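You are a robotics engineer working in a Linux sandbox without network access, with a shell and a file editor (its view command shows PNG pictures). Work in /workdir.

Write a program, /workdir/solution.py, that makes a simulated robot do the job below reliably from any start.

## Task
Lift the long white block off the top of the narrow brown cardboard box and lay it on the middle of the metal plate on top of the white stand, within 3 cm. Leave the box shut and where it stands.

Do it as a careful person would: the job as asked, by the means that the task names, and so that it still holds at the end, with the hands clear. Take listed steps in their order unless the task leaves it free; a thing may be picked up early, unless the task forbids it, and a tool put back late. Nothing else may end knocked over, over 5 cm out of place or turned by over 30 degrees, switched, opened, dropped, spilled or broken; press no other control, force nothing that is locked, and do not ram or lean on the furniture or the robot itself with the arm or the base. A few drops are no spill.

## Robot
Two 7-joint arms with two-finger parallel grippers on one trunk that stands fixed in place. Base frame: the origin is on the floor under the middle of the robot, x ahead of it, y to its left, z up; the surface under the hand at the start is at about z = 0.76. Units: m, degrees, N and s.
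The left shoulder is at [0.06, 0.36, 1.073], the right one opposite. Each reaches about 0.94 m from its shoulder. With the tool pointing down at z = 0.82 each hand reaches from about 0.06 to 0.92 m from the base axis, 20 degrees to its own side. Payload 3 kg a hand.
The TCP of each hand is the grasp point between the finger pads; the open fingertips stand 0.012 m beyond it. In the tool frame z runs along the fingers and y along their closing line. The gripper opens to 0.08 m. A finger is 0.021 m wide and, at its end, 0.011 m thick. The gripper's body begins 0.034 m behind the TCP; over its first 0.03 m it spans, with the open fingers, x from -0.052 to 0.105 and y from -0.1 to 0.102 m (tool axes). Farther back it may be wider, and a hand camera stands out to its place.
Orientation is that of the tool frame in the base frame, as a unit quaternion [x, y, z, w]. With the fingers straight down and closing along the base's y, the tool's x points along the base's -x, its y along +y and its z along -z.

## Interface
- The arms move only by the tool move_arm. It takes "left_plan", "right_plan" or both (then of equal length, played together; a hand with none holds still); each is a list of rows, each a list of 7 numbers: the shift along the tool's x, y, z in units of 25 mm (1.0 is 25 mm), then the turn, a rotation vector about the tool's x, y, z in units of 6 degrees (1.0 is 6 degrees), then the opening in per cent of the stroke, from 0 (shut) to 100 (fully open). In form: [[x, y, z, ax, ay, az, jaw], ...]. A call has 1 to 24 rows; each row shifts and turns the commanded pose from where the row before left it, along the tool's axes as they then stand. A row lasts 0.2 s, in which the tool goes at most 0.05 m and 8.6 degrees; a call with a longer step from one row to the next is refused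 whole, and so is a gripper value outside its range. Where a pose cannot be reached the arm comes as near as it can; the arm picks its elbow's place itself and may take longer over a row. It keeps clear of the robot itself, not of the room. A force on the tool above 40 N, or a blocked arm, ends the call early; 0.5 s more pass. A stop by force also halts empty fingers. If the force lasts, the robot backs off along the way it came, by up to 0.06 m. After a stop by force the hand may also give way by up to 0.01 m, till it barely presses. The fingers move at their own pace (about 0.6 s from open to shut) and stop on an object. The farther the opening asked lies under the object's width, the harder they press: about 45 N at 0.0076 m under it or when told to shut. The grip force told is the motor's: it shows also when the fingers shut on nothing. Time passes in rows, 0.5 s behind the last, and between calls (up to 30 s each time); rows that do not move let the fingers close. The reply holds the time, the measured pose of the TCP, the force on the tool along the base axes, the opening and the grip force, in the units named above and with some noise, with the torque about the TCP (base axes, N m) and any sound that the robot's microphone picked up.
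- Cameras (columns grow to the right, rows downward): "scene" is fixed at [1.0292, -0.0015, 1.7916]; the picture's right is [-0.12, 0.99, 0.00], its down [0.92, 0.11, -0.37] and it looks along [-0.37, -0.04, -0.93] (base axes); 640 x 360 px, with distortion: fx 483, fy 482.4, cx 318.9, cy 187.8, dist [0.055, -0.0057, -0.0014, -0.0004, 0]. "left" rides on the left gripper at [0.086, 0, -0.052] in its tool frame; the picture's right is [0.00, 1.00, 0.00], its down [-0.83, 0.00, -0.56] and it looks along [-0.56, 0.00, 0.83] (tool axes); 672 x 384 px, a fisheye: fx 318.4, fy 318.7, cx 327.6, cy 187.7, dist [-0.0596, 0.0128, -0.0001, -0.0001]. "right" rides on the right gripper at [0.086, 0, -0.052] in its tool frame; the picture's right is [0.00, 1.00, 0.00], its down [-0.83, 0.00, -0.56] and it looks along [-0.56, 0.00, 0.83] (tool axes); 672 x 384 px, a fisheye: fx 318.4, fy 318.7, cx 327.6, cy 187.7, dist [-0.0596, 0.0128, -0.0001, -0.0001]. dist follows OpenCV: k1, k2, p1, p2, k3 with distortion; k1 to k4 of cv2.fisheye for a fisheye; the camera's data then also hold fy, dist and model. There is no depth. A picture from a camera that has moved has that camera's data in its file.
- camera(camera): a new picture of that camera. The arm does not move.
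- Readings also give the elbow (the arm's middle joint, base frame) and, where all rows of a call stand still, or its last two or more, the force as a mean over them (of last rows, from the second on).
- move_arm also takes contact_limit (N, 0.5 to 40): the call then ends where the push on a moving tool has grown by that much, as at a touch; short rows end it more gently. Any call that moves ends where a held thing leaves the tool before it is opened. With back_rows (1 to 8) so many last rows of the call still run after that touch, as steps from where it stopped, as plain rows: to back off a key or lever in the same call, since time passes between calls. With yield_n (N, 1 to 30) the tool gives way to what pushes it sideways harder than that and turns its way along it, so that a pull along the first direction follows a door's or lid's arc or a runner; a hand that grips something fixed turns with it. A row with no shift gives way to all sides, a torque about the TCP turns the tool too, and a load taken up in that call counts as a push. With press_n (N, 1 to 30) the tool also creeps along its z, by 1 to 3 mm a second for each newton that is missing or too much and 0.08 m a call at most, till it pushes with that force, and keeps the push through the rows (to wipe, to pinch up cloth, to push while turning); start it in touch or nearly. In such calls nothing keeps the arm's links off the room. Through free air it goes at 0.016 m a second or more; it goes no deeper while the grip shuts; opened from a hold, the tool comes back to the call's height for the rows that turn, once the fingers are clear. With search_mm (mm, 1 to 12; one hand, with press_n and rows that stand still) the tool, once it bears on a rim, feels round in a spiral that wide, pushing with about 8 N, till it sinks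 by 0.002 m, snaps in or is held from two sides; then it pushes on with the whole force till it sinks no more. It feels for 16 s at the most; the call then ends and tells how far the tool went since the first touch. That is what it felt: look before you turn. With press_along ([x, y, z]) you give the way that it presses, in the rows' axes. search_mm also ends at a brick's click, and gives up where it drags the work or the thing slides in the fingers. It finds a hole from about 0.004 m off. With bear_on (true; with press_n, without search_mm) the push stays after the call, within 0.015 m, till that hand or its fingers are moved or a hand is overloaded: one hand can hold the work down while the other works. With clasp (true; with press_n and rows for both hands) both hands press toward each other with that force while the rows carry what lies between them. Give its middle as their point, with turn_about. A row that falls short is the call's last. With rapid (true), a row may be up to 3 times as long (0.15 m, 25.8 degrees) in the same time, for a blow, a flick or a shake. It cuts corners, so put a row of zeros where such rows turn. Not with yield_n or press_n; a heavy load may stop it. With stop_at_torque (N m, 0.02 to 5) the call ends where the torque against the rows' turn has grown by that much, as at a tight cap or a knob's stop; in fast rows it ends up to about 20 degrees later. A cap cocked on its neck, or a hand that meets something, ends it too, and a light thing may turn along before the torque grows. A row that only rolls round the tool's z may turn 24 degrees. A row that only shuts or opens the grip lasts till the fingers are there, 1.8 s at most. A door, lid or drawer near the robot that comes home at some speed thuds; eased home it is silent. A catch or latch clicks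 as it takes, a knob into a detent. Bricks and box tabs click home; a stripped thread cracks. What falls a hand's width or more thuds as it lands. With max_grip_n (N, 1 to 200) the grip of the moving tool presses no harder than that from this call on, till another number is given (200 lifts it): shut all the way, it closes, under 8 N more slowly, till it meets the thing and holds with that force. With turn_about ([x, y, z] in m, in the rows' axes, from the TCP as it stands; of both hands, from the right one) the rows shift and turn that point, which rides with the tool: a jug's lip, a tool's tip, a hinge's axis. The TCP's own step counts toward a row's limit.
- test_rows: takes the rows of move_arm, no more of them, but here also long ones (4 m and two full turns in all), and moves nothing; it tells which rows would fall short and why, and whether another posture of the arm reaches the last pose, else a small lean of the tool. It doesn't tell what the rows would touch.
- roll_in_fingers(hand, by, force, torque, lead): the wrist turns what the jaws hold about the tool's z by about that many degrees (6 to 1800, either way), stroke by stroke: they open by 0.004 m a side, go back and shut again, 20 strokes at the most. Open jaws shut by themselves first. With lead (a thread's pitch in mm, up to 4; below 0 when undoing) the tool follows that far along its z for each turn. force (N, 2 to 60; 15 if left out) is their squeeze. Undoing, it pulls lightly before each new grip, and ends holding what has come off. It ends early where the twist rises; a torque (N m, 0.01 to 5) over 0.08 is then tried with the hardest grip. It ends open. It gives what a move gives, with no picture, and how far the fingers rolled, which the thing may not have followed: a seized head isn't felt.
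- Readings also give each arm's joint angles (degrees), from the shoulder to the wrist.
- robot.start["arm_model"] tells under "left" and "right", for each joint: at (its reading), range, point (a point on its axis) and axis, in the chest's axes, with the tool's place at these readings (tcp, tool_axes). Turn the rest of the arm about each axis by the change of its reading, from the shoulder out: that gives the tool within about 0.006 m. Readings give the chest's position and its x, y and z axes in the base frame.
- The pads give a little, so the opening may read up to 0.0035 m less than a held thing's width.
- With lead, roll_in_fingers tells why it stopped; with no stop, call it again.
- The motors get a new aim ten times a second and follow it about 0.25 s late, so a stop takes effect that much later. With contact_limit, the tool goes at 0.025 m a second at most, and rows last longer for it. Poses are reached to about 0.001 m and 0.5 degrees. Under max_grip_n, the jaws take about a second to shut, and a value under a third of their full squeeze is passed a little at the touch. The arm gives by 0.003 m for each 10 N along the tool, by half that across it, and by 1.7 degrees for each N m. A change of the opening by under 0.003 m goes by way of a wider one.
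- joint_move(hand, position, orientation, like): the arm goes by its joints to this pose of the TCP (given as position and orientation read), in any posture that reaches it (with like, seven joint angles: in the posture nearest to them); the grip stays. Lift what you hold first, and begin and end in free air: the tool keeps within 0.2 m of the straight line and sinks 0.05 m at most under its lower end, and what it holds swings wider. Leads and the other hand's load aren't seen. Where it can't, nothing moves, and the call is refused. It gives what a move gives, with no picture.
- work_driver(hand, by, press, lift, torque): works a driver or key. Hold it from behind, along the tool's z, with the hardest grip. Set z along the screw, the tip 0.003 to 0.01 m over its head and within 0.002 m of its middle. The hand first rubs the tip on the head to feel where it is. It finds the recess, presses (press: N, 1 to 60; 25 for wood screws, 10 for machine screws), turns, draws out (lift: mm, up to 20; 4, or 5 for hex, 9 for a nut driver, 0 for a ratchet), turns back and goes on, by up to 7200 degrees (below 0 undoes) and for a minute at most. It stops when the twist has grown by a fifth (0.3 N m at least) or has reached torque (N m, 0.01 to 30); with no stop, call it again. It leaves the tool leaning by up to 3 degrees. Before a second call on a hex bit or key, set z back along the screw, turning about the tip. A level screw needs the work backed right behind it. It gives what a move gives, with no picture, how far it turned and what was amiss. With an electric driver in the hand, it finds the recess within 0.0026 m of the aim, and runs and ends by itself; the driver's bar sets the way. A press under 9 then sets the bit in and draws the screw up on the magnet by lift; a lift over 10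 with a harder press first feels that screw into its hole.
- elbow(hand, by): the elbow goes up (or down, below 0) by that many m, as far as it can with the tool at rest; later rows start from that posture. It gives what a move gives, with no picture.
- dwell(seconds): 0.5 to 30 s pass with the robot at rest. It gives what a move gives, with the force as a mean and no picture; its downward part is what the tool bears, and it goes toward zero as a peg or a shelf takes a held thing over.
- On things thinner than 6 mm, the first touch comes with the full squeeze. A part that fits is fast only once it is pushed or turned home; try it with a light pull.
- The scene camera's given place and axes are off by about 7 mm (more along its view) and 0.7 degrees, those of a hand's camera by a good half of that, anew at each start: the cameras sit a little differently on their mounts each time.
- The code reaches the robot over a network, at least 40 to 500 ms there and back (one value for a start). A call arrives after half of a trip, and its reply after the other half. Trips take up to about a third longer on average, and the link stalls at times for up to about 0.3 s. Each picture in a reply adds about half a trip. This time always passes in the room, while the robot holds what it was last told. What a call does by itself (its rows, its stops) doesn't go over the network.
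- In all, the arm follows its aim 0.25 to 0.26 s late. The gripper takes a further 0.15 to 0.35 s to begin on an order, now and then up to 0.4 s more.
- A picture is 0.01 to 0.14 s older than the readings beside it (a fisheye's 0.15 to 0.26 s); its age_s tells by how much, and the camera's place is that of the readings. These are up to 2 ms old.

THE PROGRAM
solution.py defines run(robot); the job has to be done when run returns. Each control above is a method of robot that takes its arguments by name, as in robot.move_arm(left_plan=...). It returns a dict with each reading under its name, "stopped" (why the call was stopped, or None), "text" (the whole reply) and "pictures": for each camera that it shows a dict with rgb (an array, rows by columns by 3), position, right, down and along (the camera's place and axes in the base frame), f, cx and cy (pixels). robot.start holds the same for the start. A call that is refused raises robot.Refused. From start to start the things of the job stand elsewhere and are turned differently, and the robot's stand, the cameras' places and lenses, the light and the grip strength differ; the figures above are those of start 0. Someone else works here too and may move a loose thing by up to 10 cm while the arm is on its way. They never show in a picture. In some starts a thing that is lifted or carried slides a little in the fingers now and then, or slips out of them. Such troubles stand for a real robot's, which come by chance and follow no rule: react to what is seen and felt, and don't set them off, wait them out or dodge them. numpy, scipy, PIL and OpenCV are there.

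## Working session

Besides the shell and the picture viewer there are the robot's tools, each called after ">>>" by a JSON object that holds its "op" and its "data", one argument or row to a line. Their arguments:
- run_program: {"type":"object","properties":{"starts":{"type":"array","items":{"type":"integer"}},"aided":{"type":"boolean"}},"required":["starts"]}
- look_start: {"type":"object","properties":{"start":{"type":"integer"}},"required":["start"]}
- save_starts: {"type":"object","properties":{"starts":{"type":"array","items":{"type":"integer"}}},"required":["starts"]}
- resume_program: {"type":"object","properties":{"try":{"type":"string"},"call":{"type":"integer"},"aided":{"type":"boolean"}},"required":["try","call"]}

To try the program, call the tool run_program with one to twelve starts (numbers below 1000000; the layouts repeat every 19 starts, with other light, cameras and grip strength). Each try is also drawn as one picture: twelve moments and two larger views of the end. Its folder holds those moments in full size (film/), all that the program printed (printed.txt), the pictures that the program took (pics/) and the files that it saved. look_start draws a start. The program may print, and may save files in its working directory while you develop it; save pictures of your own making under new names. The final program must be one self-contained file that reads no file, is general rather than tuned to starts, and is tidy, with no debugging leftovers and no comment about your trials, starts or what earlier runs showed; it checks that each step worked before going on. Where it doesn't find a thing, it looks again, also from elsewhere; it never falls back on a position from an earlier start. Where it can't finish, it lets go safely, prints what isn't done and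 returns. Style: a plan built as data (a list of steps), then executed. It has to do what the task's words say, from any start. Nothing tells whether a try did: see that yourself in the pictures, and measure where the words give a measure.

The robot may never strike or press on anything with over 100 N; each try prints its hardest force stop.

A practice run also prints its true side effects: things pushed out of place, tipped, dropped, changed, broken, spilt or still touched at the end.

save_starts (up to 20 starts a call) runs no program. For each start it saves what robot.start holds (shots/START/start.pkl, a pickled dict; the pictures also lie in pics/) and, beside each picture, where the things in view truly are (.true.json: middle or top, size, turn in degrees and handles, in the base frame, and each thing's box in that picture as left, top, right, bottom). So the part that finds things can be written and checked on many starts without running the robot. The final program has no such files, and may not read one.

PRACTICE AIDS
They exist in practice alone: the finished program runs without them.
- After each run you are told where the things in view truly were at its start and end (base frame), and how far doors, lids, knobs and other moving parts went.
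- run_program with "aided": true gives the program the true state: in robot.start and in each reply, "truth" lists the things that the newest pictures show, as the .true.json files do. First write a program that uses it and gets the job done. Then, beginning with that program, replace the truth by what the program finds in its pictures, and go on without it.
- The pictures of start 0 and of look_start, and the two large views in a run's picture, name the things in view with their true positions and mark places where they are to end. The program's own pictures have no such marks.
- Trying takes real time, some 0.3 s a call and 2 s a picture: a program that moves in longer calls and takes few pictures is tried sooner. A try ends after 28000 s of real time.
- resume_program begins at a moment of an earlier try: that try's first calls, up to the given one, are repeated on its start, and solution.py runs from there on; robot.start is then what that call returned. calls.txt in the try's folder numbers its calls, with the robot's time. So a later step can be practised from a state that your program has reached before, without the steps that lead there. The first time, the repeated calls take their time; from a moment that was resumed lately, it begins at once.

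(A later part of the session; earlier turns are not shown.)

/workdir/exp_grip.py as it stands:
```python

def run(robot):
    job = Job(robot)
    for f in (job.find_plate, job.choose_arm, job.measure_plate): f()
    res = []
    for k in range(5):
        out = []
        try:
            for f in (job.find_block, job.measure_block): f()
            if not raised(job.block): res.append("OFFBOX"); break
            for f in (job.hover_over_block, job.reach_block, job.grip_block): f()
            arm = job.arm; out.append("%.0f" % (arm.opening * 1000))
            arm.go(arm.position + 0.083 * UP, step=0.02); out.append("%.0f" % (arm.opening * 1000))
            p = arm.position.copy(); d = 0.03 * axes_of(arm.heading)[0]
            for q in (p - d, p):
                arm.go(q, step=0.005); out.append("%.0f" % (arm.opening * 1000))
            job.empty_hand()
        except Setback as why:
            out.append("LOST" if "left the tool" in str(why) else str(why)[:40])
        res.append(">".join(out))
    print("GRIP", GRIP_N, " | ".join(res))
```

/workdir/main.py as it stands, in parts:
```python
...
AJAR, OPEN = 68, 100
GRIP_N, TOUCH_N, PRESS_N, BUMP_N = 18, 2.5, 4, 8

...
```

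>>> {"op": "run_program", "data": {
  "starts": [1001,1013,3005,3000],
  "aided": true
}}

```text
start 1001: the program ran to its end; ended at 169 s after 116 calls; force stops 0; side effects: none; picture: runs/034_start1001/film.png
truly, at the start (base frame, m): white block middle [0.649, 0.174, 0.883]; mounting plate top [0.9, -0.04, 0.928], turned -90.0 degrees; cardboard box lid middle [0.661, 0.155, 0.874], turned to -0.0 degrees (shut 0.0, open 150.0); flat usb plug middle [0.516, 0.456, 0.764], turned -5.0 degrees; cardboard box middle [0.657, 0.155, 0.816], turned -93.0 degrees; usb lead middle [0.666, 0.304, 0.764]; data plug middle [0.612, 0.455, 0.764], turned 30.0 degrees; yellow sticky flag middle [0.599, -0.069, 0.779], turned 178.0 degrees; black board middle [0.634, -0.077, 0.768], turned -92.0 degrees; yellow sticky flag middle [0.535, -0.052, 0.777], turned 85.0 degrees; yellow sticky flag middle [0.574, -0.318, 0.76], turned 138.0 degrees; small screwdriver middle [0.613, -0.394, 0.767], turned -53.0 degrees; jog button middle [0.68, 0.57, 0.803], slid to -0.0 (shut 0.0, open 0.003); data lead middle [0.767, 0.242, 0.766]; driver bit middle [0.679, -0.399, 0.763], turned -88.0 degrees
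truly, at the end (base frame, m): white block middle [0.646, 0.183, 0.883]; mounting plate top [0.9, -0.04, 0.928], turned -90.0 degrees; cardboard box lid middle [0.661, 0.155, 0.874], turned to -0.0 degrees (shut 0.0, open 150.0); cardboard box middle [0.657, 0.155, 0.816], turned -93.0 degrees; usb lead middle [0.666, 0.304, 0.764]; data lead middle [0.767, 0.242, 0.766]; self test button middle [0.802, -0.016, 0.798], slid to -0.0 (shut 0.0, open 0.002); yellow sticky flag middle [0.599, -0.069, 0.779], turned 178.0 degrees; yellow sticky flag middle [0.535, -0.052, 0.777], turned 85.0 degrees; home button middle [0.802, -0.04, 0.797], slid to -0.0 (shut 0.0, open 0.002); black board middle [0.634, -0.077, 0.768], turned -92.0 degrees; data plug middle [0.612, 0.455, 0.764], turned 30.0 degrees; clear button middle [0.802, -0.062, 0.796], slid to -0.0 (shut 0.0, open 0.002); supply lead middle [0.918, 0.199, 0.767]; pendant lead middle [0.915, 0.269, 0.766]; control box power switch middle [0.802, -0.087, 0.796], turned to 9.0 degrees (shut -9.0, open 9.0)
truly, parts that move: cardboard box lid turns from 0 (shut) to 150 (open) degrees: -0 at the start, -0 to -0 on the way, -0 at the end; jog button slides from 0 (shut) to 3 (open) mm: -0 at the start, -0 to -0 on the way, -0 at the end; self test button slides from 0 (shut) to 2 (open) mm: -0 at the start, -0 to -0 on the way, -0 at the end; home button slides from 0 (shut) to 2 (open) mm: -0 at the start, -0 to -0 on the way, -0 at the end; clear button slides from 0 (shut) to 2 (open) mm: -0 at the start, -0 to -0 on the way, -0 at the end; control box power switch turns from -9 (shut) to 9 (open) degrees: 9 at the start, 9 to 9 on the way, 9 at the end
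GRIP 8 23>LOST | 23>23>23>23 | 22>22>22>22 | 23>LOST | 23>LOST

start 1013: the program ran to its end; ended at 210 s after 115 calls; force stops 0; side effects: white block was dropped, not set down; picture: runs/034_start1013/film.png
truly, at the start (base frame, m): white block middle [0.657, 0.023, 0.883]; mounting plate top [0.9, -0.19, 0.928], turned -90.0 degrees; cardboard box lid middle [0.661, 0.005, 0.874], turned to -0.0 degrees (shut 0.0, open 150.0); yellow sticky flag middle [0.599, -0.219, 0.779], turned 178.0 degrees; yellow sticky flag middle [0.535, -0.202, 0.777], turned 85.0 degrees; black board middle [0.634, -0.226, 0.768], turned -92.0 degrees; yellow sticky flag middle [0.574, -0.468, 0.76], turned 138.0 degrees
truly, at the end (base frame, m): white block middle [0.669, 0.081, 0.768]; mounting plate top [0.9, -0.19, 0.928], turned -90.0 degrees; cardboard box lid middle [0.661, 0.004, 0.874], turned to -0.0 degrees (shut 0.0, open 150.0); cardboard box middle [0.657, 0.005, 0.816], turned -93.0 degrees; usb lead middle [0.666, 0.154, 0.764]; data lead middle [0.767, 0.093, 0.766]; yellow sticky flag middle [0.599, -0.219, 0.779], turned 178.0 degrees; yellow sticky flag middle [0.535, -0.202, 0.777], turned 85.0 degrees; black board middle [0.634, -0.226, 0.768], turned -92.0 degrees
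truly, parts that move: cardboard box lid turns from 0 (shut) to 150 (open) degrees: -0 at the start, -0 to -0 on the way, -0 at the end; self test button slides from 0 (shut) to 2 (open) mm: -0 at the start, -0 to -0 on the way, -0 at the end; home button slides from 0 (shut) to 2 (open) mm: -0 at the start, -0 to -0 on the way, -0 at the end; clear button slides from 0 (shut) to 2 (open) mm: -0 at the start, -0 to -0 on the way, -0 at the end; control box power switch turns from -9 (shut) to 9 (open) degrees: 9 at the start, 9 to 9 on the way, 9 at the end; jog button slides from 0 (shut) to 3 (open) mm: -0 at the start, -0 to -0 on the way, -0 at the end
GRIP 8 23>23>23>23 | 23>22>22>22 | 24>14>LOST | 23>23>23>23 | OFFBOX

start 3005: the program ran to its end; ended at 233 s after 117 calls; force stops 0; side effects: white block was dropped, not set down; picture: runs/034_start3005/film.png
truly, at the start (base frame, m): white block middle [0.711, 0.048, 0.883]; mounting plate top [0.95, -0.14, 0.928], turned -90.0 degrees; cardboard box lid middle [0.711, 0.055, 0.874], turned to -0.0 degrees (shut 0.0, open 150.0); cardboard box middle [0.707, 0.055, 0.816], turned -93.0 degrees; usb lead middle [0.716, 0.204, 0.764]; data lead middle [0.817, 0.143, 0.766]; data plug middle [0.662, 0.356, 0.764], turned 30.0 degrees; flat usb plug middle [0.566, 0.356, 0.764], turned -5.0 degrees
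truly, at the end (base frame, m): white block middle [0.676, 0.068, 0.883]; mounting plate top [0.95, -0.14, 0.928], turned -90.0 degrees; cardboard box lid middle [0.711, 0.055, 0.874], turned to -0.0 degrees (shut 0.0, open 150.0); cardboard box middle [0.707, 0.055, 0.816], turned -93.0 degrees; usb lead middle [0.716, 0.204, 0.764]; data lead middle [0.817, 0.143, 0.766]; yellow sticky flag middle [0.585, -0.152, 0.777], turned 85.0 degrees; yellow sticky flag middle [0.649, -0.169, 0.779], turned 178.0 degrees; self test button middle [0.852, -0.116, 0.798], slid to -0.0 (shut 0.0, open 0.002); black board middle [0.684, -0.176, 0.768], turned -92.0 degrees; home button middle [0.852, -0.14, 0.797], slid to -0.0 (shut 0.0, open 0.002); clear button middle [0.852, -0.162, 0.796], slid to -0.0 (shut 0.0, open 0.002); data plug middle [0.662, 0.356, 0.764], turned 30.0 degrees; control box power switch middle [0.852, -0.186, 0.796], turned to 9.0 degrees (shut -9.0, open 9.0); supply lead middle [0.968, 0.099, 0.767]; flat usb plug middle [0.566, 0.356, 0.764], turned -5.0 degrees
truly, parts that move: cardboard box lid turns from 0 (shut) to 150 (open) degrees: -0 at the start, -0 to -0 on the way, -0 at the end; self test button slides from 0 (shut) to 2 (open) mm: -0 at the start, -0 to -0 on the way, -0 at the end; home button slides from 0 (shut) to 2 (open) mm: -0 at the start, -0 to -0 on the way, -0 at the end; clear button slides from 0 (shut) to 2 (open) mm: -0 at the start, -0 to -0 on the way, -0 at the end; control box power switch turns from -9 (shut) to 9 (open) degrees: 9 at the start, 9 to 9 on the way, 9 at the end
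GRIP 8 23>23>23>23 | 23>23>23>23 | 23>23>23>23 | 23>23>23>23 | 23>23>LOST

start 3000: the program ran to its end; ended at 203 s after 127 calls; force stops 0; side effects: none; picture: runs/034_start3000/film.png
truly, at the start (base frame, m): white block middle [0.683, -0.003, 0.883]; mounting plate top [0.9, -0.19, 0.928], turned -90.0 degrees; cardboard box lid middle [0.661, 0.005, 0.874], turned to -0.0 degrees (shut 0.0, open 150.0); cardboard box middle [0.657, 0.005, 0.816], turned -93.0 degrees; usb lead middle [0.666, 0.154, 0.764]; yellow sticky flag middle [0.535, -0.202, 0.777], turned 85.0 degrees; yellow sticky flag middle [0.599, -0.219, 0.779], turned 178.0 degrees; data lead middle [0.767, 0.092, 0.766]; black board middle [0.634, -0.227, 0.768], turned -92.0 degrees; data plug middle [0.612, 0.305, 0.764], turned 30.0 degrees; flat usb plug middle [0.516, 0.306, 0.764], turned -5.0 degrees; yellow sticky flag middle [0.574, -0.468, 0.76], turned 138.0 degrees; jog button middle [0.68, 0.42, 0.803], slid to -0.0 (shut 0.0, open 0.003); red stop knob middle [0.742, 0.42, 0.819], slid to 0.0 (shut 0.0, open 0.007)
truly, at the end (base frame, m): white block middle [0.686, 0.017, 0.883]; mounting plate top [0.9, -0.19, 0.928], turned -90.0 degrees; cardboard box lid middle [0.661, 0.005, 0.874], turned to -0.0 degrees (shut 0.0, open 150.0); cardboard box middle [0.657, 0.005, 0.816], turned -93.0 degrees; data lead middle [0.767, 0.092, 0.766]; usb lead middle [0.666, 0.154, 0.764]; self test button middle [0.802, -0.166, 0.798], slid to -0.0 (shut 0.0, open 0.002); home button middle [0.802, -0.19, 0.797], slid to -0.0 (shut 0.0, open 0.002); supply lead middle [0.918, 0.049, 0.767]; clear button middle [0.802, -0.212, 0.796], slid to -0.0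 (shut 0.0, open 0.002); yellow sticky flag middle [0.599, -0.219, 0.779], turned 178.0 degrees; black board middle [0.634, -0.227, 0.768], turned -92.0 degrees; pendant lead middle [0.915, 0.119, 0.766]; yellow sticky flag middle [0.535, -0.202, 0.777], turned 85.0 degrees; square usb plug middle [0.924, 0.128, 0.766], turned -114.0 degrees; control box power switch middle [0.802, -0.237, 0.796], turned to 9.0 degrees (shut -9.0, open 9.0)
truly, parts that move: cardboard box lid turns from 0 (shut) to 150 (open) degrees: -0 at the start, -0 to -0 on the way, -0 at the end; jog button slides from 0 (shut) to 3 (open) mm: -0 at the start, -0 to -0 on the way, -0 at the end; red stop knob slides from 0 (shut) to 7 (open) mm: 0 at the start, 0 to 0 on the way, 0 at the end; self test button slides from 0 (shut) to 2 (open) mm: -0 at the start, -0 to -0 on the way, -0 at the end; home button slides from 0 (shut) to 2 (open) mm: -0 at the start, -0 to -0 on the way, -0 at the end; clear button slides from 0 (shut) to 2 (open) mm: -0 at the start, -0 to -0 on the way, -0 at the end; control box power switch turns from -9 (shut) to 9 (open) degrees: 9 at the start, 9 to 9 on the way, 9 at the end
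GRIP 8 23>LOST | 23>23>23>23 | 23>23>23>23 | 23>23>23>23 | 23>23>23>23
```

```bash
cd /workdir && mkexp(){ (sed "s/= 18, 2.5, 4, 8/= $1, 2.5, 4, 8/" main.py; cat exp_grip.py) > solution.py; }; mkexp 200; grep -n "GRIP_N, T" solution.py
```

```text
35:GRIP_N, TOUCH_N, PRESS_N, BUMP_N = 200, 2.5, 4, 8
```

>>> {"op": "run_program", "data": {
  "starts": [1001,1013,3005,3000],
  "aided": true
}}

```text
start 1001: the program ran to its end; ended at 207 s after 136 calls; force stops 0; side effects: none; picture: runs/035_start1001/film.png
truly, at the start (base frame, m): white block middle [0.649, 0.174, 0.883]; mounting plate top [0.9, -0.04, 0.928], turned -90.0 degrees; cardboard box lid middle [0.661, 0.155, 0.874], turned to -0.0 degrees (shut 0.0, open 150.0); flat usb plug middle [0.516, 0.456, 0.764], turned -5.0 degrees; cardboard box middle [0.657, 0.155, 0.816], turned -93.0 degrees; usb lead middle [0.666, 0.304, 0.764]; data plug middle [0.612, 0.455, 0.764], turned 30.0 degrees; yellow sticky flag middle [0.599, -0.069, 0.779], turned 178.0 degrees; black board middle [0.634, -0.077, 0.768], turned -92.0 degrees; yellow sticky flag middle [0.535, -0.052, 0.777], turned 85.0 degrees; yellow sticky flag middle [0.574, -0.318, 0.76], turned 138.0 degrees; small screwdriver middle [0.613, -0.394, 0.767], turned -53.0 degrees; jog button middle [0.68, 0.57, 0.803], slid to -0.0 (shut 0.0, open 0.003); data lead middle [0.767, 0.242, 0.766]; driver bit middle [0.679, -0.399, 0.763], turned -88.0 degrees
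truly, at the end (base frame, m): white block middle [0.649, 0.184, 0.883]; mounting plate top [0.9, -0.04, 0.928], turned -90.0 degrees; cardboard box lid middle [0.661, 0.155, 0.874], turned to -0.0 degrees (shut 0.0, open 150.0); cardboard box middle [0.657, 0.155, 0.816], turned -93.0 degrees; usb lead middle [0.666, 0.304, 0.764]; data lead middle [0.767, 0.242, 0.766]; self test button middle [0.802, -0.016, 0.798], slid to -0.0 (shut 0.0, open 0.002); yellow sticky flag middle [0.599, -0.069, 0.779], turned 178.0 degrees; yellow sticky flag middle [0.535, -0.052, 0.777], turned 85.0 degrees; home button middle [0.802, -0.04, 0.797], slid to -0.0 (shut 0.0, open 0.002); black board middle [0.634, -0.077, 0.768], turned -92.0 degrees; data plug middle [0.612, 0.455, 0.764], turned 30.0 degrees; supply lead middle [0.918, 0.199, 0.767]; clear button middle [0.802, -0.062, 0.796], slid to -0.0 (shut 0.0, open 0.002); pendant lead middle [0.915, 0.269, 0.766]; square usb plug middle [0.924, 0.278, 0.766], turned -114.0 degrees
truly, parts that move: cardboard box lid turns from 0 (shut) to 150 (open) degrees: -0 at the start, -0 to -0 on the way, -0 at the end; jog button slides from 0 (shut) to 3 (open) mm: -0 at the start, -0 to -0 on the way, -0 at the end; self test button slides from 0 (shut) to 2 (open) mm: -0 at the start, -0 to -0 on the way, -0 at the end; home button slides from 0 (shut) to 2 (open) mm: -0 at the start, -0 to -0 on the way, -0 at the end; clear button slides from 0 (shut) to 2 (open) mm: -0 at the start, -0 to -0 on the way, -0 at the end; control box power switch turns from -9 (shut) to 9 (open) degrees: 9 at the start, 9 to 9 on the way, 9 at the end
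GRIP 200 7>5>5>5 | 7>6>6>6 | 7>6>6>6 | 7>6>6>6 | 7>6>6>6

start 1013: the program ran to its end; ended at 203 s after 116 calls; force stops 0; side effects: white block was dropped, not set down; picture: runs/035_start1013/film.png
truly, at the start (base frame, m): white block middle [0.657, 0.023, 0.883]; mounting plate top [0.9, -0.19, 0.928], turned -90.0 degrees; cardboard box lid middle [0.661, 0.005, 0.874], turned to -0.0 degrees (shut 0.0, open 150.0); yellow sticky flag middle [0.599, -0.219, 0.779], turned 178.0 degrees; yellow sticky flag middle [0.535, -0.202, 0.777], turned 85.0 degrees; black board middle [0.634, -0.226, 0.768], turned -92.0 degrees; yellow sticky flag middle [0.574, -0.468, 0.76], turned 138.0 degrees
truly, at the end (base frame, m): white block middle [0.654, 0.075, 0.768]; mounting plate top [0.9, -0.19, 0.928], turned -90.0 degrees; cardboard box lid middle [0.661, 0.005, 0.874], turned to -0.0 degrees (shut 0.0, open 150.0); cardboard box middle [0.657, 0.005, 0.816], turned -93.0 degrees; usb lead middle [0.666, 0.154, 0.764]; data lead middle [0.767, 0.093, 0.766]; yellow sticky flag middle [0.535, -0.202, 0.777], turned 85.0 degrees; yellow sticky flag middle [0.599, -0.219, 0.779], turned 178.0 degrees; black board middle [0.634, -0.226, 0.768], turned -92.0 degrees
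truly, parts that move: cardboard box lid turns from 0 (shut) to 150 (open) degrees: -0 at the start, -0 to -0 on the way, -0 at the end; home button slides from 0 (shut) to 2 (open) mm: -0 at the start, -0 to -0 on the way, -0 at the end; clear button slides from 0 (shut) to 2 (open) mm: -0 at the start, -0 to -0 on the way, -0 at the end; control box power switch turns from -9 (shut) to 9 (open) degrees: 9 at the start, 9 to 9 on the way, 9 at the end; self test button slides from 0 (shut) to 2 (open) mm: -0 at the start, -0 to -0 on the way, -0 at the end
GRIP 200 11>10>10>10 | 11>9>9>9 | 10>9>9>9 | 10>9>2>2 | OFFBOX

start 3005: the program ran to its end; ended at 232 s after 120 calls; force stops 0; side effects: white block was dropped, not set down; picture: runs/035_start3005/film.png
truly, at the start (base frame, m): white block middle [0.711, 0.048, 0.883]; mounting plate top [0.95, -0.14, 0.928], turned -90.0 degrees; cardboard box lid middle [0.711, 0.055, 0.874], turned to -0.0 degrees (shut 0.0, open 150.0); cardboard box middle [0.707, 0.055, 0.816], turned -93.0 degrees; usb lead middle [0.716, 0.204, 0.764]; data lead middle [0.817, 0.143, 0.766]; data plug middle [0.662, 0.356, 0.764], turned 30.0 degrees; flat usb plug middle [0.566, 0.356, 0.764], turned -5.0 degrees
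truly, at the end (base frame, m): white block middle [0.699, 0.061, 0.883]; mounting plate top [0.95, -0.14, 0.928], turned -90.0 degrees; cardboard box lid middle [0.711, 0.055, 0.874], turned to -0.0 degrees (shut 0.0, open 150.0); cardboard box middle [0.707, 0.055, 0.816], turned -93.0 degrees; usb lead middle [0.716, 0.204, 0.764]; data lead middle [0.817, 0.143, 0.766]; self test button middle [0.852, -0.116, 0.798], slid to -0.0 (shut 0.0, open 0.002); yellow sticky flag middle [0.649, -0.169, 0.779], turned 178.0 degrees; home button middle [0.852, -0.14, 0.797], slid to -0.0 (shut 0.0, open 0.002); yellow sticky flag middle [0.585, -0.152, 0.777], turned 85.0 degrees; black board middle [0.684, -0.176, 0.768], turned -92.0 degrees; clear button middle [0.852, -0.162, 0.796], slid to -0.0 (shut 0.0, open 0.002); supply lead middle [0.968, 0.099, 0.767]; control box power switch middle [0.852, -0.186, 0.796], turned to 9.0 degrees (shut -9.0, open 9.0); pendant lead middle [0.965, 0.169, 0.766]; control box middle [0.93, -0.148, 0.798], turned -90.0 degrees
truly, parts that move: cardboard box lid turns from 0 (shut) to 150 (open) degrees: -0 at the start, -0 to -0 on the way, -0 at the end; self test button slides from 0 (shut) to 2 (open) mm: -0 at the start, -0 to -0 on the way, -0 at the end; home button slides from 0 (shut) to 2 (open) mm: -0 at the start, -0 to -0 on the way, -0 at the end; clear button slides from 0 (shut) to 2 (open) mm: -0 at the start, -0 to -0 on the way, -0 at the end; control box power switch turns from -9 (shut) to 9 (open) degrees: 9 at the start, 9 to 9 on the way, 9 at the end
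GRIP 200 14>14>14>14 | 15>14>14>14 | 14>14>14>14 | 14>13>13>13 | 14>2>1>1

start 3000: the program ran to its end; ended at 215 s after 136 calls; force stops 0; side effects: none; picture: runs/035_start3000/film.png
truly, at the start (base frame, m): white block middle [0.683, -0.003, 0.883]; mounting plate top [0.9, -0.19, 0.928], turned -90.0 degrees; cardboard box lid middle [0.661, 0.005, 0.874], turned to -0.0 degrees (shut 0.0, open 150.0); cardboard box middle [0.657, 0.005, 0.816], turned -93.0 degrees; usb lead middle [0.666, 0.154, 0.764]; yellow sticky flag middle [0.535, -0.202, 0.777], turned 85.0 degrees; yellow sticky flag middle [0.599, -0.219, 0.779], turned 178.0 degrees; data lead middle [0.767, 0.092, 0.766]; black board middle [0.634, -0.227, 0.768], turned -92.0 degrees; data plug middle [0.612, 0.305, 0.764], turned 30.0 degrees; flat usb plug middle [0.516, 0.306, 0.764], turned -5.0 degrees; yellow sticky flag middle [0.574, -0.468, 0.76], turned 138.0 degrees; jog button middle [0.68, 0.42, 0.803], slid to -0.0 (shut 0.0, open 0.003); red stop knob middle [0.742, 0.42, 0.819], slid to 0.0 (shut 0.0, open 0.007)
truly, at the end (base frame, m): white block middle [0.684, 0.018, 0.883]; mounting plate top [0.9, -0.19, 0.928], turned -90.0 degrees; cardboard box lid middle [0.661, 0.004, 0.874], turned to -0.0 degrees (shut 0.0, open 150.0); cardboard box middle [0.657, 0.005, 0.816], turned -93.0 degrees; data lead middle [0.767, 0.092, 0.766]; usb lead middle [0.666, 0.154, 0.764]; self test button middle [0.802, -0.166, 0.798], slid to -0.0 (shut 0.0, open 0.002); home button middle [0.802, -0.19, 0.797], slid to -0.0 (shut 0.0, open 0.002); supply lead middle [0.918, 0.049, 0.767]; clear button middle [0.802, -0.212, 0.796], slid to -0.0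 (shut 0.0, open 0.002); yellow sticky flag middle [0.599, -0.219, 0.779], turned 178.0 degrees; black board middle [0.634, -0.227, 0.768], turned -92.0 degrees; pendant lead middle [0.915, 0.119, 0.766]; yellow sticky flag middle [0.535, -0.202, 0.777], turned 85.0 degrees; square usb plug middle [0.924, 0.128, 0.766], turned -114.0 degrees; control box power switch middle [0.802, -0.237, 0.796], turned to 9.0 degrees (shut -9.0, open 9.0)
truly, parts that move: cardboard box lid turns from 0 (shut) to 150 (open) degrees: -0 at the start, -0 to -0 on the way, -0 at the end; jog button slides from 0 (shut) to 3 (open) mm: -0 at the start, -0 to -0 on the way, -0 at the end; red stop knob slides from 0 (shut) to 7 (open) mm: 0 at the start, 0 to 0 on the way, 0 at the end; home button slides from 0 (shut) to 2 (open) mm: -0 at the start, -0 to -0 on the way, -0 at the end; clear button slides from 0 (shut) to 2 (open) mm: -0 at the start, -0 to -0 on the way, -0 at the end; control box power switch turns from -9 (shut) to 9 (open) degrees: 9 at the start, 9 to 9 on the way, 9 at the end; self test button slides from 0 (shut) to 2 (open) mm: -0 at the start, -0 to -0 on the way, -0 at the end
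GRIP 200 12>10>9>9 | 12>10>10>10 | 11>25>9>9 | 12>9>9>9 | 11>9>8>8
```

```bash
cd /workdir && mkexp(){ (sed "s/= 18, 2.5, 4, 8/= $1, 2.5, 4, 8/" main.py; cat exp_grip.py) > solution.py; }; mkexp 25; grep -n "GRIP_N, T" solution.py
```

```text
35:GRIP_N, TOUCH_N, PRESS_N, BUMP_N = 25, 2.5, 4, 8
```

>>> {"op": "run_program", "data": {
  "starts": [1001,1013,3005,3000],
  "aided": true
}}

```text
start 1001: the program ran to its end; ended at 216 s after 138 calls; force stops 0; side effects: none; picture: runs/036_start1001/film.png
truly, at the start (base frame, m): white block middle [0.649, 0.174, 0.883]; mounting plate top [0.9, -0.04, 0.928], turned -90.0 degrees; cardboard box lid middle [0.661, 0.155, 0.874], turned to -0.0 degrees (shut 0.0, open 150.0); flat usb plug middle [0.516, 0.456, 0.764], turned -5.0 degrees; cardboard box middle [0.657, 0.155, 0.816], turned -93.0 degrees; usb lead middle [0.666, 0.304, 0.764]; data plug middle [0.612, 0.455, 0.764], turned 30.0 degrees; yellow sticky flag middle [0.599, -0.069, 0.779], turned 178.0 degrees; black board middle [0.634, -0.077, 0.768], turned -92.0 degrees; yellow sticky flag middle [0.535, -0.052, 0.777], turned 85.0 degrees; yellow sticky flag middle [0.574, -0.318, 0.76], turned 138.0 degrees; small screwdriver middle [0.613, -0.394, 0.767], turned -53.0 degrees; jog button middle [0.68, 0.57, 0.803], slid to -0.0 (shut 0.0, open 0.003); data lead middle [0.767, 0.242, 0.766]; driver bit middle [0.679, -0.399, 0.763], turned -88.0 degrees
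truly, at the end (base frame, m): white block middle [0.647, 0.182, 0.883]; mounting plate top [0.9, -0.04, 0.928], turned -90.0 degrees; cardboard box lid middle [0.661, 0.155, 0.874], turned to -0.0 degrees (shut 0.0, open 150.0); cardboard box middle [0.657, 0.155, 0.816], turned -93.0 degrees; usb lead middle [0.666, 0.304, 0.764]; data lead middle [0.767, 0.242, 0.766]; self test button middle [0.802, -0.016, 0.798], slid to -0.0 (shut 0.0, open 0.002); yellow sticky flag middle [0.599, -0.069, 0.779], turned 178.0 degrees; yellow sticky flag middle [0.535, -0.052, 0.777], turned 85.0 degrees; home button middle [0.802, -0.04, 0.797], slid to -0.0 (shut 0.0, open 0.002); black board middle [0.634, -0.077, 0.768], turned -92.0 degrees; data plug middle [0.612, 0.455, 0.764], turned 30.0 degrees; supply lead middle [0.918, 0.199, 0.767]; clear button middle [0.802, -0.062, 0.796], slid to -0.0 (shut 0.0, open 0.002); pendant lead middle [0.915, 0.269, 0.766]; square usb plug middle [0.924, 0.278, 0.766], turned -114.0 degrees
truly, parts that move: cardboard box lid turns from 0 (shut) to 150 (open) degrees: -0 at the start, -0 to -0 on the way, -0 at the end; jog button slides from 0 (shut) to 3 (open) mm: -0 at the start, -0 to -0 on the way, -0 at the end; self test button slides from 0 (shut) to 2 (open) mm: -0 at the start, -0 to -0 on the way, -0 at the end; home button slides from 0 (shut) to 2 (open) mm: -0 at the start, -0 to -0 on the way, -0 at the end; clear button slides from 0 (shut) to 2 (open) mm: -0 at the start, -0 to -0 on the way, -0 at the end; control box power switch turns from -9 (shut) to 9 (open) degrees: 9 at the start, 9 to 9 on the way, 9 at the end
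GRIP 25 18>14>13>13>the block slipped out | 18>15>15>11 | 16>15>15>15 | 18>15>14>10 | 17>14>14>14

start 1013: the program ran to its end; ended at 245 s after 136 calls; force stops 0; side effects: white block was dropped, not set down; picture: runs/036_start1013/film.png
truly, at the start (base frame, m): white block middle [0.657, 0.023, 0.883]; mounting plate top [0.9, -0.19, 0.928], turned -90.0 degrees; cardboard box lid middle [0.661, 0.005, 0.874], turned to -0.0 degrees (shut 0.0, open 150.0); yellow sticky flag middle [0.599, -0.219, 0.779], turned 178.0 degrees; yellow sticky flag middle [0.535, -0.202, 0.777], turned 85.0 degrees; black board middle [0.634, -0.226, 0.768], turned -92.0 degrees; yellow sticky flag middle [0.574, -0.468, 0.76], turned 138.0 degrees
truly, at the end (base frame, m): white block middle [0.661, 0.081, 0.768]; mounting plate top [0.9, -0.19, 0.928], turned -90.0 degrees; cardboard box lid middle [0.661, 0.005, 0.874], turned to -0.0 degrees (shut 0.0, open 150.0); cardboard box middle [0.657, 0.005, 0.816], turned -93.0 degrees; usb lead middle [0.666, 0.154, 0.764]; data lead middle [0.767, 0.093, 0.766]; self test button middle [0.802, -0.166, 0.798], slid to -0.0 (shut 0.0, open 0.002); home button middle [0.802, -0.19, 0.797], slid to -0.0 (shut 0.0, open 0.002); supply lead middle [0.918, 0.049, 0.767]; pendant lead middle [0.915, 0.119, 0.766]; yellow sticky flag middle [0.599, -0.219, 0.779], turned 178.0 degrees; data plug middle [0.612, 0.306, 0.764], turned 30.0 degrees; black board middle [0.634, -0.226, 0.768], turned -92.0 degrees; yellow sticky flag middle [0.535, -0.202, 0.777], turned 85.0 degrees; square usb plug middle [0.924, 0.128, 0.766], turned -114.0 degrees; clear button middle [0.802, -0.212, 0.796], slid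 to -0.0 (shut 0.0, open 0.002)
truly, parts that move: cardboard box lid turns from 0 (shut) to 150 (open) degrees: -0 at the start, -0 to -0 on the way, -0 at the end; self test button slides from 0 (shut) to 2 (open) mm: -0 at the start, -0 to -0 on the way, -0 at the end; home button slides from 0 (shut) to 2 (open) mm: -0 at the start, -0 to -0 on the way, -0 at the end; control box power switch turns from -9 (shut) to 9 (open) degrees: 9 at the start, 9 to 9 on the way, 9 at the end; clear button slides from 0 (shut) to 2 (open) mm: -0 at the start, -0 to -0 on the way, -0 at the end
GRIP 25 18>15>15>15 | 16>15>15>15 | 18>15>15>15 | 16>13>13>13 | 15>10>10>10

start 3005: the program ran to its end; ended at 210 s after 113 calls; force stops 0; side effects: white block was dropped, not set down; picture: runs/036_start3005/film.png
truly, at the start (base frame, m): white block middle [0.711, 0.048, 0.883]; mounting plate top [0.95, -0.14, 0.928], turned -90.0 degrees; cardboard box lid middle [0.711, 0.055, 0.874], turned to -0.0 degrees (shut 0.0, open 150.0); cardboard box middle [0.707, 0.055, 0.816], turned -93.0 degrees; usb lead middle [0.716, 0.204, 0.764]; data lead middle [0.817, 0.143, 0.766]; data plug middle [0.662, 0.356, 0.764], turned 30.0 degrees; flat usb plug middle [0.566, 0.356, 0.764], turned -5.0 degrees
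truly, at the end (base frame, m): white block middle [0.684, 0.047, 0.883]; mounting plate top [0.95, -0.14, 0.928], turned -90.0 degrees; cardboard box lid middle [0.711, 0.055, 0.874], turned to -0.0 degrees (shut 0.0, open 150.0); cardboard box middle [0.707, 0.055, 0.816], turned -93.0 degrees; usb lead middle [0.716, 0.204, 0.764]; data lead middle [0.817, 0.143, 0.766]; self test button middle [0.852, -0.116, 0.798], slid to -0.0 (shut 0.0, open 0.002); yellow sticky flag middle [0.649, -0.169, 0.779], turned 178.0 degrees; yellow sticky flag middle [0.585, -0.152, 0.777], turned 85.0 degrees; home button middle [0.852, -0.14, 0.797], slid to -0.0 (shut 0.0, open 0.002); black board middle [0.684, -0.176, 0.768], turned -92.0 degrees; clear button middle [0.852, -0.162, 0.796], slid to -0.0 (shut 0.0, open 0.002); control box power switch middle [0.852, -0.186, 0.796], turned to 9.0 degrees (shut -9.0, open 9.0); supply lead middle [0.968, 0.099, 0.767]; control box middle [0.93, -0.148, 0.798], turned -90.0 degrees; pendant lead middle [0.965, 0.169, 0.766]
truly, parts that move: cardboard box lid turns from 0 (shut) to 150 (open) degrees: -0 at the start, -0 to -0 on the way, -0 at the end; self test button slides from 0 (shut) to 2 (open) mm: -0 at the start, -0 to -0 on the way, -0 at the end; home button slides from 0 (shut) to 2 (open) mm: -0 at the start, -0 to -0 on the way, -0 at the end; clear button slides from 0 (shut) to 2 (open) mm: -0 at the start, -0 to -0 on the way, -0 at the end; control box power switch turns from -9 (shut) to 9 (open) degrees: 9 at the start, 9 to 9 on the way, 9 at the end
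GRIP 25 14>11>2>2 | 14>13>13>13 | 14>13>13>13 | 14>14>14>14 | 14>0>LOST

start 3000: the program ran to its end; ended at 220 s after 136 calls; force stops 0; side effects: none; picture: runs/036_start3000/film.png
truly, at the start (base frame, m): white block middle [0.683, -0.003, 0.883]; mounting plate top [0.9, -0.19, 0.928], turned -90.0 degrees; cardboard box lid middle [0.661, 0.005, 0.874], turned to -0.0 degrees (shut 0.0, open 150.0); cardboard box middle [0.657, 0.005, 0.816], turned -93.0 degrees; usb lead middle [0.666, 0.154, 0.764]; yellow sticky flag middle [0.535, -0.202, 0.777], turned 85.0 degrees; yellow sticky flag middle [0.599, -0.219, 0.779], turned 178.0 degrees; data lead middle [0.767, 0.092, 0.766]; black board middle [0.634, -0.227, 0.768], turned -92.0 degrees; data plug middle [0.612, 0.305, 0.764], turned 30.0 degrees; flat usb plug middle [0.516, 0.306, 0.764], turned -5.0 degrees; yellow sticky flag middle [0.574, -0.468, 0.76], turned 138.0 degrees; jog button middle [0.68, 0.42, 0.803], slid to -0.0 (shut 0.0, open 0.003); red stop knob middle [0.742, 0.42, 0.819], slid to 0.0 (shut 0.0, open 0.007)
truly, at the end (base frame, m): white block middle [0.682, 0.016, 0.883]; mounting plate top [0.9, -0.19, 0.928], turned -90.0 degrees; cardboard box lid middle [0.661, 0.005, 0.874], turned to -0.0 degrees (shut 0.0, open 150.0); cardboard box middle [0.657, 0.005, 0.816], turned -93.0 degrees; data lead middle [0.767, 0.092, 0.766]; usb lead middle [0.666, 0.154, 0.764]; self test button middle [0.802, -0.166, 0.798], slid to -0.0 (shut 0.0, open 0.002); home button middle [0.802, -0.19, 0.797], slid to -0.0 (shut 0.0, open 0.002); supply lead middle [0.918, 0.049, 0.767]; clear button middle [0.802, -0.212, 0.796], slid to -0.0 (shut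 0.0, open 0.002); yellow sticky flag middle [0.599, -0.219, 0.779], turned 178.0 degrees; black board middle [0.634, -0.227, 0.768], turned -92.0 degrees; pendant lead middle [0.915, 0.119, 0.766]; yellow sticky flag middle [0.535, -0.202, 0.777], turned 85.0 degrees; control box power switch middle [0.802, -0.237, 0.796], turned to 9.0 degrees (shut -9.0, open 9.0); square usb plug middle [0.924, 0.128, 0.766], turned -114.0 degrees
truly, parts that move: cardboard box lid turns from 0 (shut) to 150 (open) degrees: -0 at the start, -0 to -0 on the way, -0 at the end; jog button slides from 0 (shut) to 3 (open) mm: -0 at the start, -0 to -0 on the way, -0 at the end; red stop knob slides from 0 (shut) to 7 (open) mm: 0 at the start, 0 to 0 on the way, 0 at the end; control box power switch turns from -9 (shut) to 9 (open) degrees: 9 at the start, 9 to 9 on the way, 9 at the end; self test button slides from 0 (shut) to 2 (open) mm: -0 at the start, -0 to -0 on the way, -0 at the end; home button slides from 0 (shut) to 2 (open) mm: -0 at the start, -0 to -0 on the way, -0 at the end; clear button slides from 0 (shut) to 2 (open) mm: -0 at the start, -0 to -0 on the way, -0 at the end
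GRIP 25 17>14>14>14 | 17>15>12>12 | 16>13>13>12 | 14>13>13>13 | 17>13>13>13
```

```bash
cd /workdir && (cat main.py; cat exp_grip.py) > solution.py; grep -n "GRIP_N, T" solution.py
```

```text
35:GRIP_N, TOUCH_N, PRESS_N, BUMP_N = 18, 2.5, 4, 8
```

>>> {"op": "run_program", "data": {
  "starts": [1001,1013,3005,3000],
  "aided": true
}}

```text
start 1001: the program ran to its end; ended at 219 s after 136 calls; force stops 0; side effects: none; picture: runs/037_start1001/film.png
truly, at the start (base frame, m): white block middle [0.649, 0.174, 0.883]; mounting plate top [0.9, -0.04, 0.928], turned -90.0 degrees; cardboard box lid middle [0.661, 0.155, 0.874], turned to -0.0 degrees (shut 0.0, open 150.0); flat usb plug middle [0.516, 0.456, 0.764], turned -5.0 degrees; cardboard box middle [0.657, 0.155, 0.816], turned -93.0 degrees; usb lead middle [0.666, 0.304, 0.764]; data plug middle [0.612, 0.455, 0.764], turned 30.0 degrees; yellow sticky flag middle [0.599, -0.069, 0.779], turned 178.0 degrees; black board middle [0.634, -0.077, 0.768], turned -92.0 degrees; yellow sticky flag middle [0.535, -0.052, 0.777], turned 85.0 degrees; yellow sticky flag middle [0.574, -0.318, 0.76], turned 138.0 degrees; small screwdriver middle [0.613, -0.394, 0.767], turned -53.0 degrees; jog button middle [0.68, 0.57, 0.803], slid to -0.0 (shut 0.0, open 0.003); data lead middle [0.767, 0.242, 0.766]; driver bit middle [0.679, -0.399, 0.763], turned -88.0 degrees
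truly, at the end (base frame, m): white block middle [0.651, 0.185, 0.883]; mounting plate top [0.9, -0.04, 0.928], turned -90.0 degrees; cardboard box lid middle [0.661, 0.155, 0.874], turned to -0.0 degrees (shut 0.0, open 150.0); cardboard box middle [0.657, 0.155, 0.816], turned -93.0 degrees; usb lead middle [0.666, 0.304, 0.764]; data lead middle [0.767, 0.242, 0.766]; self test button middle [0.802, -0.016, 0.798], slid to -0.0 (shut 0.0, open 0.002); yellow sticky flag middle [0.599, -0.069, 0.779], turned 178.0 degrees; home button middle [0.802, -0.04, 0.797], slid to -0.0 (shut 0.0, open 0.002); yellow sticky flag middle [0.535, -0.052, 0.777], turned 85.0 degrees; black board middle [0.634, -0.077, 0.768], turned -92.0 degrees; supply lead middle [0.918, 0.199, 0.767]; data plug middle [0.612, 0.455, 0.764], turned 30.0 degrees; clear button middle [0.802, -0.062, 0.796], slid to -0.0 (shut 0.0, open 0.002); pendant lead middle [0.915, 0.269, 0.766]; square usb plug middle [0.924, 0.278, 0.766], turned -114.0 degrees
truly, parts that move: cardboard box lid turns from 0 (shut) to 150 (open) degrees: -0 at the start, -0 to -0 on the way, -0 at the end; jog button slides from 0 (shut) to 3 (open) mm: -0 at the start, -0 to -0 on the way, -0 at the end; self test button slides from 0 (shut) to 2 (open) mm: -0 at the start, -0 to -0 on the way, -0 at the end; home button slides from 0 (shut) to 2 (open) mm: -0 at the start, -0 to -0 on the way, -0 at the end; clear button slides from 0 (shut) to 2 (open) mm: -0 at the start, -0 to -0 on the way, -0 at the end; control box power switch turns from -9 (shut) to 9 (open) degrees: 9 at the start, 9 to 9 on the way, 9 at the end
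GRIP 18 19>18>18>18 | 20>19>19>18 | 19>18>18>18 | 19>17>15>15 | 19>19>19>19

start 1013: the program ran to its end; ended at 251 s after 136 calls; force stops 0; side effects: white block was dropped, not set down; picture: runs/037_start1013/film.png
truly, at the start (base frame, m): white block middle [0.657, 0.023, 0.883]; mounting plate top [0.9, -0.19, 0.928], turned -90.0 degrees; cardboard box lid middle [0.661, 0.005, 0.874], turned to -0.0 degrees (shut 0.0, open 150.0); yellow sticky flag middle [0.599, -0.219, 0.779], turned 178.0 degrees; yellow sticky flag middle [0.535, -0.202, 0.777], turned 85.0 degrees; black board middle [0.634, -0.226, 0.768], turned -92.0 degrees; yellow sticky flag middle [0.574, -0.468, 0.76], turned 138.0 degrees
truly, at the end (base frame, m): white block middle [0.663, 0.079, 0.768]; mounting plate top [0.9, -0.19, 0.928], turned -90.0 degrees; cardboard box lid middle [0.661, 0.005, 0.874], turned to -0.0 degrees (shut 0.0, open 150.0); cardboard box middle [0.657, 0.005, 0.816], turned -93.0 degrees; usb lead middle [0.666, 0.154, 0.764]; data lead middle [0.767, 0.093, 0.766]; self test button middle [0.802, -0.166, 0.798], slid to -0.0 (shut 0.0, open 0.002); supply lead middle [0.918, 0.049, 0.767]; home button middle [0.802, -0.19, 0.797], slid to -0.0 (shut 0.0, open 0.002); pendant lead middle [0.915, 0.119, 0.766]; data plug middle [0.612, 0.306, 0.764], turned 30.0 degrees; yellow sticky flag middle [0.599, -0.219, 0.779], turned 178.0 degrees; square usb plug middle [0.924, 0.128, 0.766], turned -114.0 degrees; black board middle [0.634, -0.226, 0.768], turned -92.0 degrees; yellow sticky flag middle [0.535, -0.202, 0.777], turned 85.0 degrees; clear button middle [0.802, -0.212, 0.796], slid to -0.0 (shut 0.0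, open 0.002)
truly, parts that move: cardboard box lid turns from 0 (shut) to 150 (open) degrees: -0 at the start, -0 to -0 on the way, -0 at the end; self test button slides from 0 (shut) to 2 (open) mm: -0 at the start, -0 to -0 on the way, -0 at the end; home button slides from 0 (shut) to 2 (open) mm: -0 at the start, -0 to -0 on the way, -0 at the end; clear button slides from 0 (shut) to 2 (open) mm: -0 at the start, -0 to -0 on the way, -0 at the end; control box power switch turns from -9 (shut) to 9 (open) degrees: 9 at the start, 9 to 9 on the way, 9 at the end
GRIP 18 20>18>18>18 | 20>15>14>14 | 19>18>18>18 | 20>19>18>18 | 15>14>14>14

start 3005: the program ran to its end; ended at 227 s after 118 calls; force stops 0; side effects: none; picture: runs/037_start3005/film.png
truly, at the start (base frame, m): white block middle [0.711, 0.048, 0.883]; mounting plate top [0.95, -0.14, 0.928], turned -90.0 degrees; cardboard box lid middle [0.711, 0.055, 0.874], turned to -0.0 degrees (shut 0.0, open 150.0); cardboard box middle [0.707, 0.055, 0.816], turned -93.0 degrees; usb lead middle [0.716, 0.204, 0.764]; data lead middle [0.817, 0.143, 0.766]; data plug middle [0.662, 0.356, 0.764], turned 30.0 degrees; flat usb plug middle [0.566, 0.356, 0.764], turned -5.0 degrees
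truly, at the end (base frame, m): white block middle [0.708, 0.062, 0.883]; mounting plate top [0.95, -0.14, 0.928], turned -90.0 degrees; cardboard box lid middle [0.711, 0.055, 0.874], turned to -0.0 degrees (shut 0.0, open 150.0); cardboard box middle [0.707, 0.055, 0.816], turned -93.0 degrees; usb lead middle [0.716, 0.204, 0.764]; data lead middle [0.817, 0.143, 0.766]; self test button middle [0.852, -0.116, 0.798], slid to -0.0 (shut 0.0, open 0.002); yellow sticky flag middle [0.649, -0.169, 0.779], turned 178.0 degrees; yellow sticky flag middle [0.585, -0.152, 0.777], turned 85.0 degrees; black board middle [0.684, -0.176, 0.768], turned -92.0 degrees; home button middle [0.852, -0.14, 0.797], slid to -0.0 (shut 0.0, open 0.002); clear button middle [0.852, -0.162, 0.796], slid to -0.0 (shut 0.0, open 0.002); supply lead middle [0.968, 0.099, 0.767]; control box power switch middle [0.852, -0.186, 0.796], turned to 9.0 degrees (shut -9.0, open 9.0); pendant lead middle [0.965, 0.169, 0.766]; data plug middle [0.662, 0.356, 0.764], turned 30.0 degrees
truly, parts that move: cardboard box lid turns from 0 (shut) to 150 (open) degrees: -0 at the start, -0 to -0 on the way, -0 at the end; self test button slides from 0 (shut) to 2 (open) mm: -0 at the start, -0 to -0 on the way, -0 at the end; home button slides from 0 (shut) to 2 (open) mm: -0 at the start, -0 to -0 on the way, -0 at the end; clear button slides from 0 (shut) to 2 (open) mm: -0 at the start, -0 to -0 on the way, -0 at the end; control box power switch turns from -9 (shut) to 9 (open) degrees: 9 at the start, 9 to 9 on the way, 9 at the end
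GRIP 18 20>LOST | 20>18>18>18 | 19>17>17>17 | 20>19>19>19 | 20>18>18>18

start 3000: the program ran to its end; ended at 218 s after 136 calls; force stops 0; side effects: none; picture: runs/037_start3000/film.png
truly, at the start (base frame, m): white block middle [0.683, -0.003, 0.883]; mounting plate top [0.9, -0.19, 0.928], turned -90.0 degrees; cardboard box lid middle [0.661, 0.005, 0.874], turned to -0.0 degrees (shut 0.0, open 150.0); cardboard box middle [0.657, 0.005, 0.816], turned -93.0 degrees; usb lead middle [0.666, 0.154, 0.764]; yellow sticky flag middle [0.535, -0.202, 0.777], turned 85.0 degrees; yellow sticky flag middle [0.599, -0.219, 0.779], turned 178.0 degrees; data lead middle [0.767, 0.092, 0.766]; black board middle [0.634, -0.227, 0.768], turned -92.0 degrees; data plug middle [0.612, 0.305, 0.764], turned 30.0 degrees; flat usb plug middle [0.516, 0.306, 0.764], turned -5.0 degrees; yellow sticky flag middle [0.574, -0.468, 0.76], turned 138.0 degrees; jog button middle [0.68, 0.42, 0.803], slid to -0.0 (shut 0.0, open 0.003); red stop knob middle [0.742, 0.42, 0.819], slid to 0.0 (shut 0.0, open 0.007)
truly, at the end (base frame, m): white block middle [0.685, 0.015, 0.883]; mounting plate top [0.9, -0.19, 0.928], turned -90.0 degrees; cardboard box lid middle [0.661, 0.005, 0.874], turned to -0.0 degrees (shut 0.0, open 150.0); cardboard box middle [0.657, 0.005, 0.816], turned -93.0 degrees; data lead middle [0.767, 0.092, 0.766]; usb lead middle [0.666, 0.154, 0.764]; self test button middle [0.802, -0.166, 0.798], slid to -0.0 (shut 0.0, open 0.002); home button middle [0.802, -0.19, 0.797], slid to -0.0 (shut 0.0, open 0.002); supply lead middle [0.918, 0.049, 0.767]; clear button middle [0.802, -0.212, 0.796], slid to -0.0 (shut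 0.0, open 0.002); yellow sticky flag middle [0.599, -0.219, 0.779], turned 178.0 degrees; black board middle [0.634, -0.227, 0.768], turned -92.0 degrees; pendant lead middle [0.915, 0.119, 0.766]; yellow sticky flag middle [0.535, -0.202, 0.777], turned 85.0 degrees; control box power switch middle [0.802, -0.237, 0.796], turned to 9.0 degrees (shut -9.0, open 9.0); square usb plug middle [0.924, 0.128, 0.766], turned -114.0 degrees
truly, parts that move: cardboard box lid turns from 0 (shut) to 150 (open) degrees: -0 at the start, -0 to -0 on the way, -0 at the end; jog button slides from 0 (shut) to 3 (open) mm: -0 at the start, -0 to -0 on the way, -0 at the end; red stop knob slides from 0 (shut) to 7 (open) mm: 0 at the start, 0 to 0 on the way, 0 at the end; clear button slides from 0 (shut) to 2 (open) mm: -0 at the start, -0 to -0 on the way, -0 at the end; control box power switch turns from -9 (shut) to 9 (open) degrees: 9 at the start, 9 to 9 on the way, 9 at the end; self test button slides from 0 (shut) to 2 (open) mm: -0 at the start, -0 to -0 on the way, -0 at the end; home button slides from 0 (shut) to 2 (open) mm: -0 at the start, -0 to -0 on the way, -0 at the end
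GRIP 18 19>19>19>19 | 19>18>18>18 | 20>16>16>16 | 20>16>16>16 | 19>18>18>18
```

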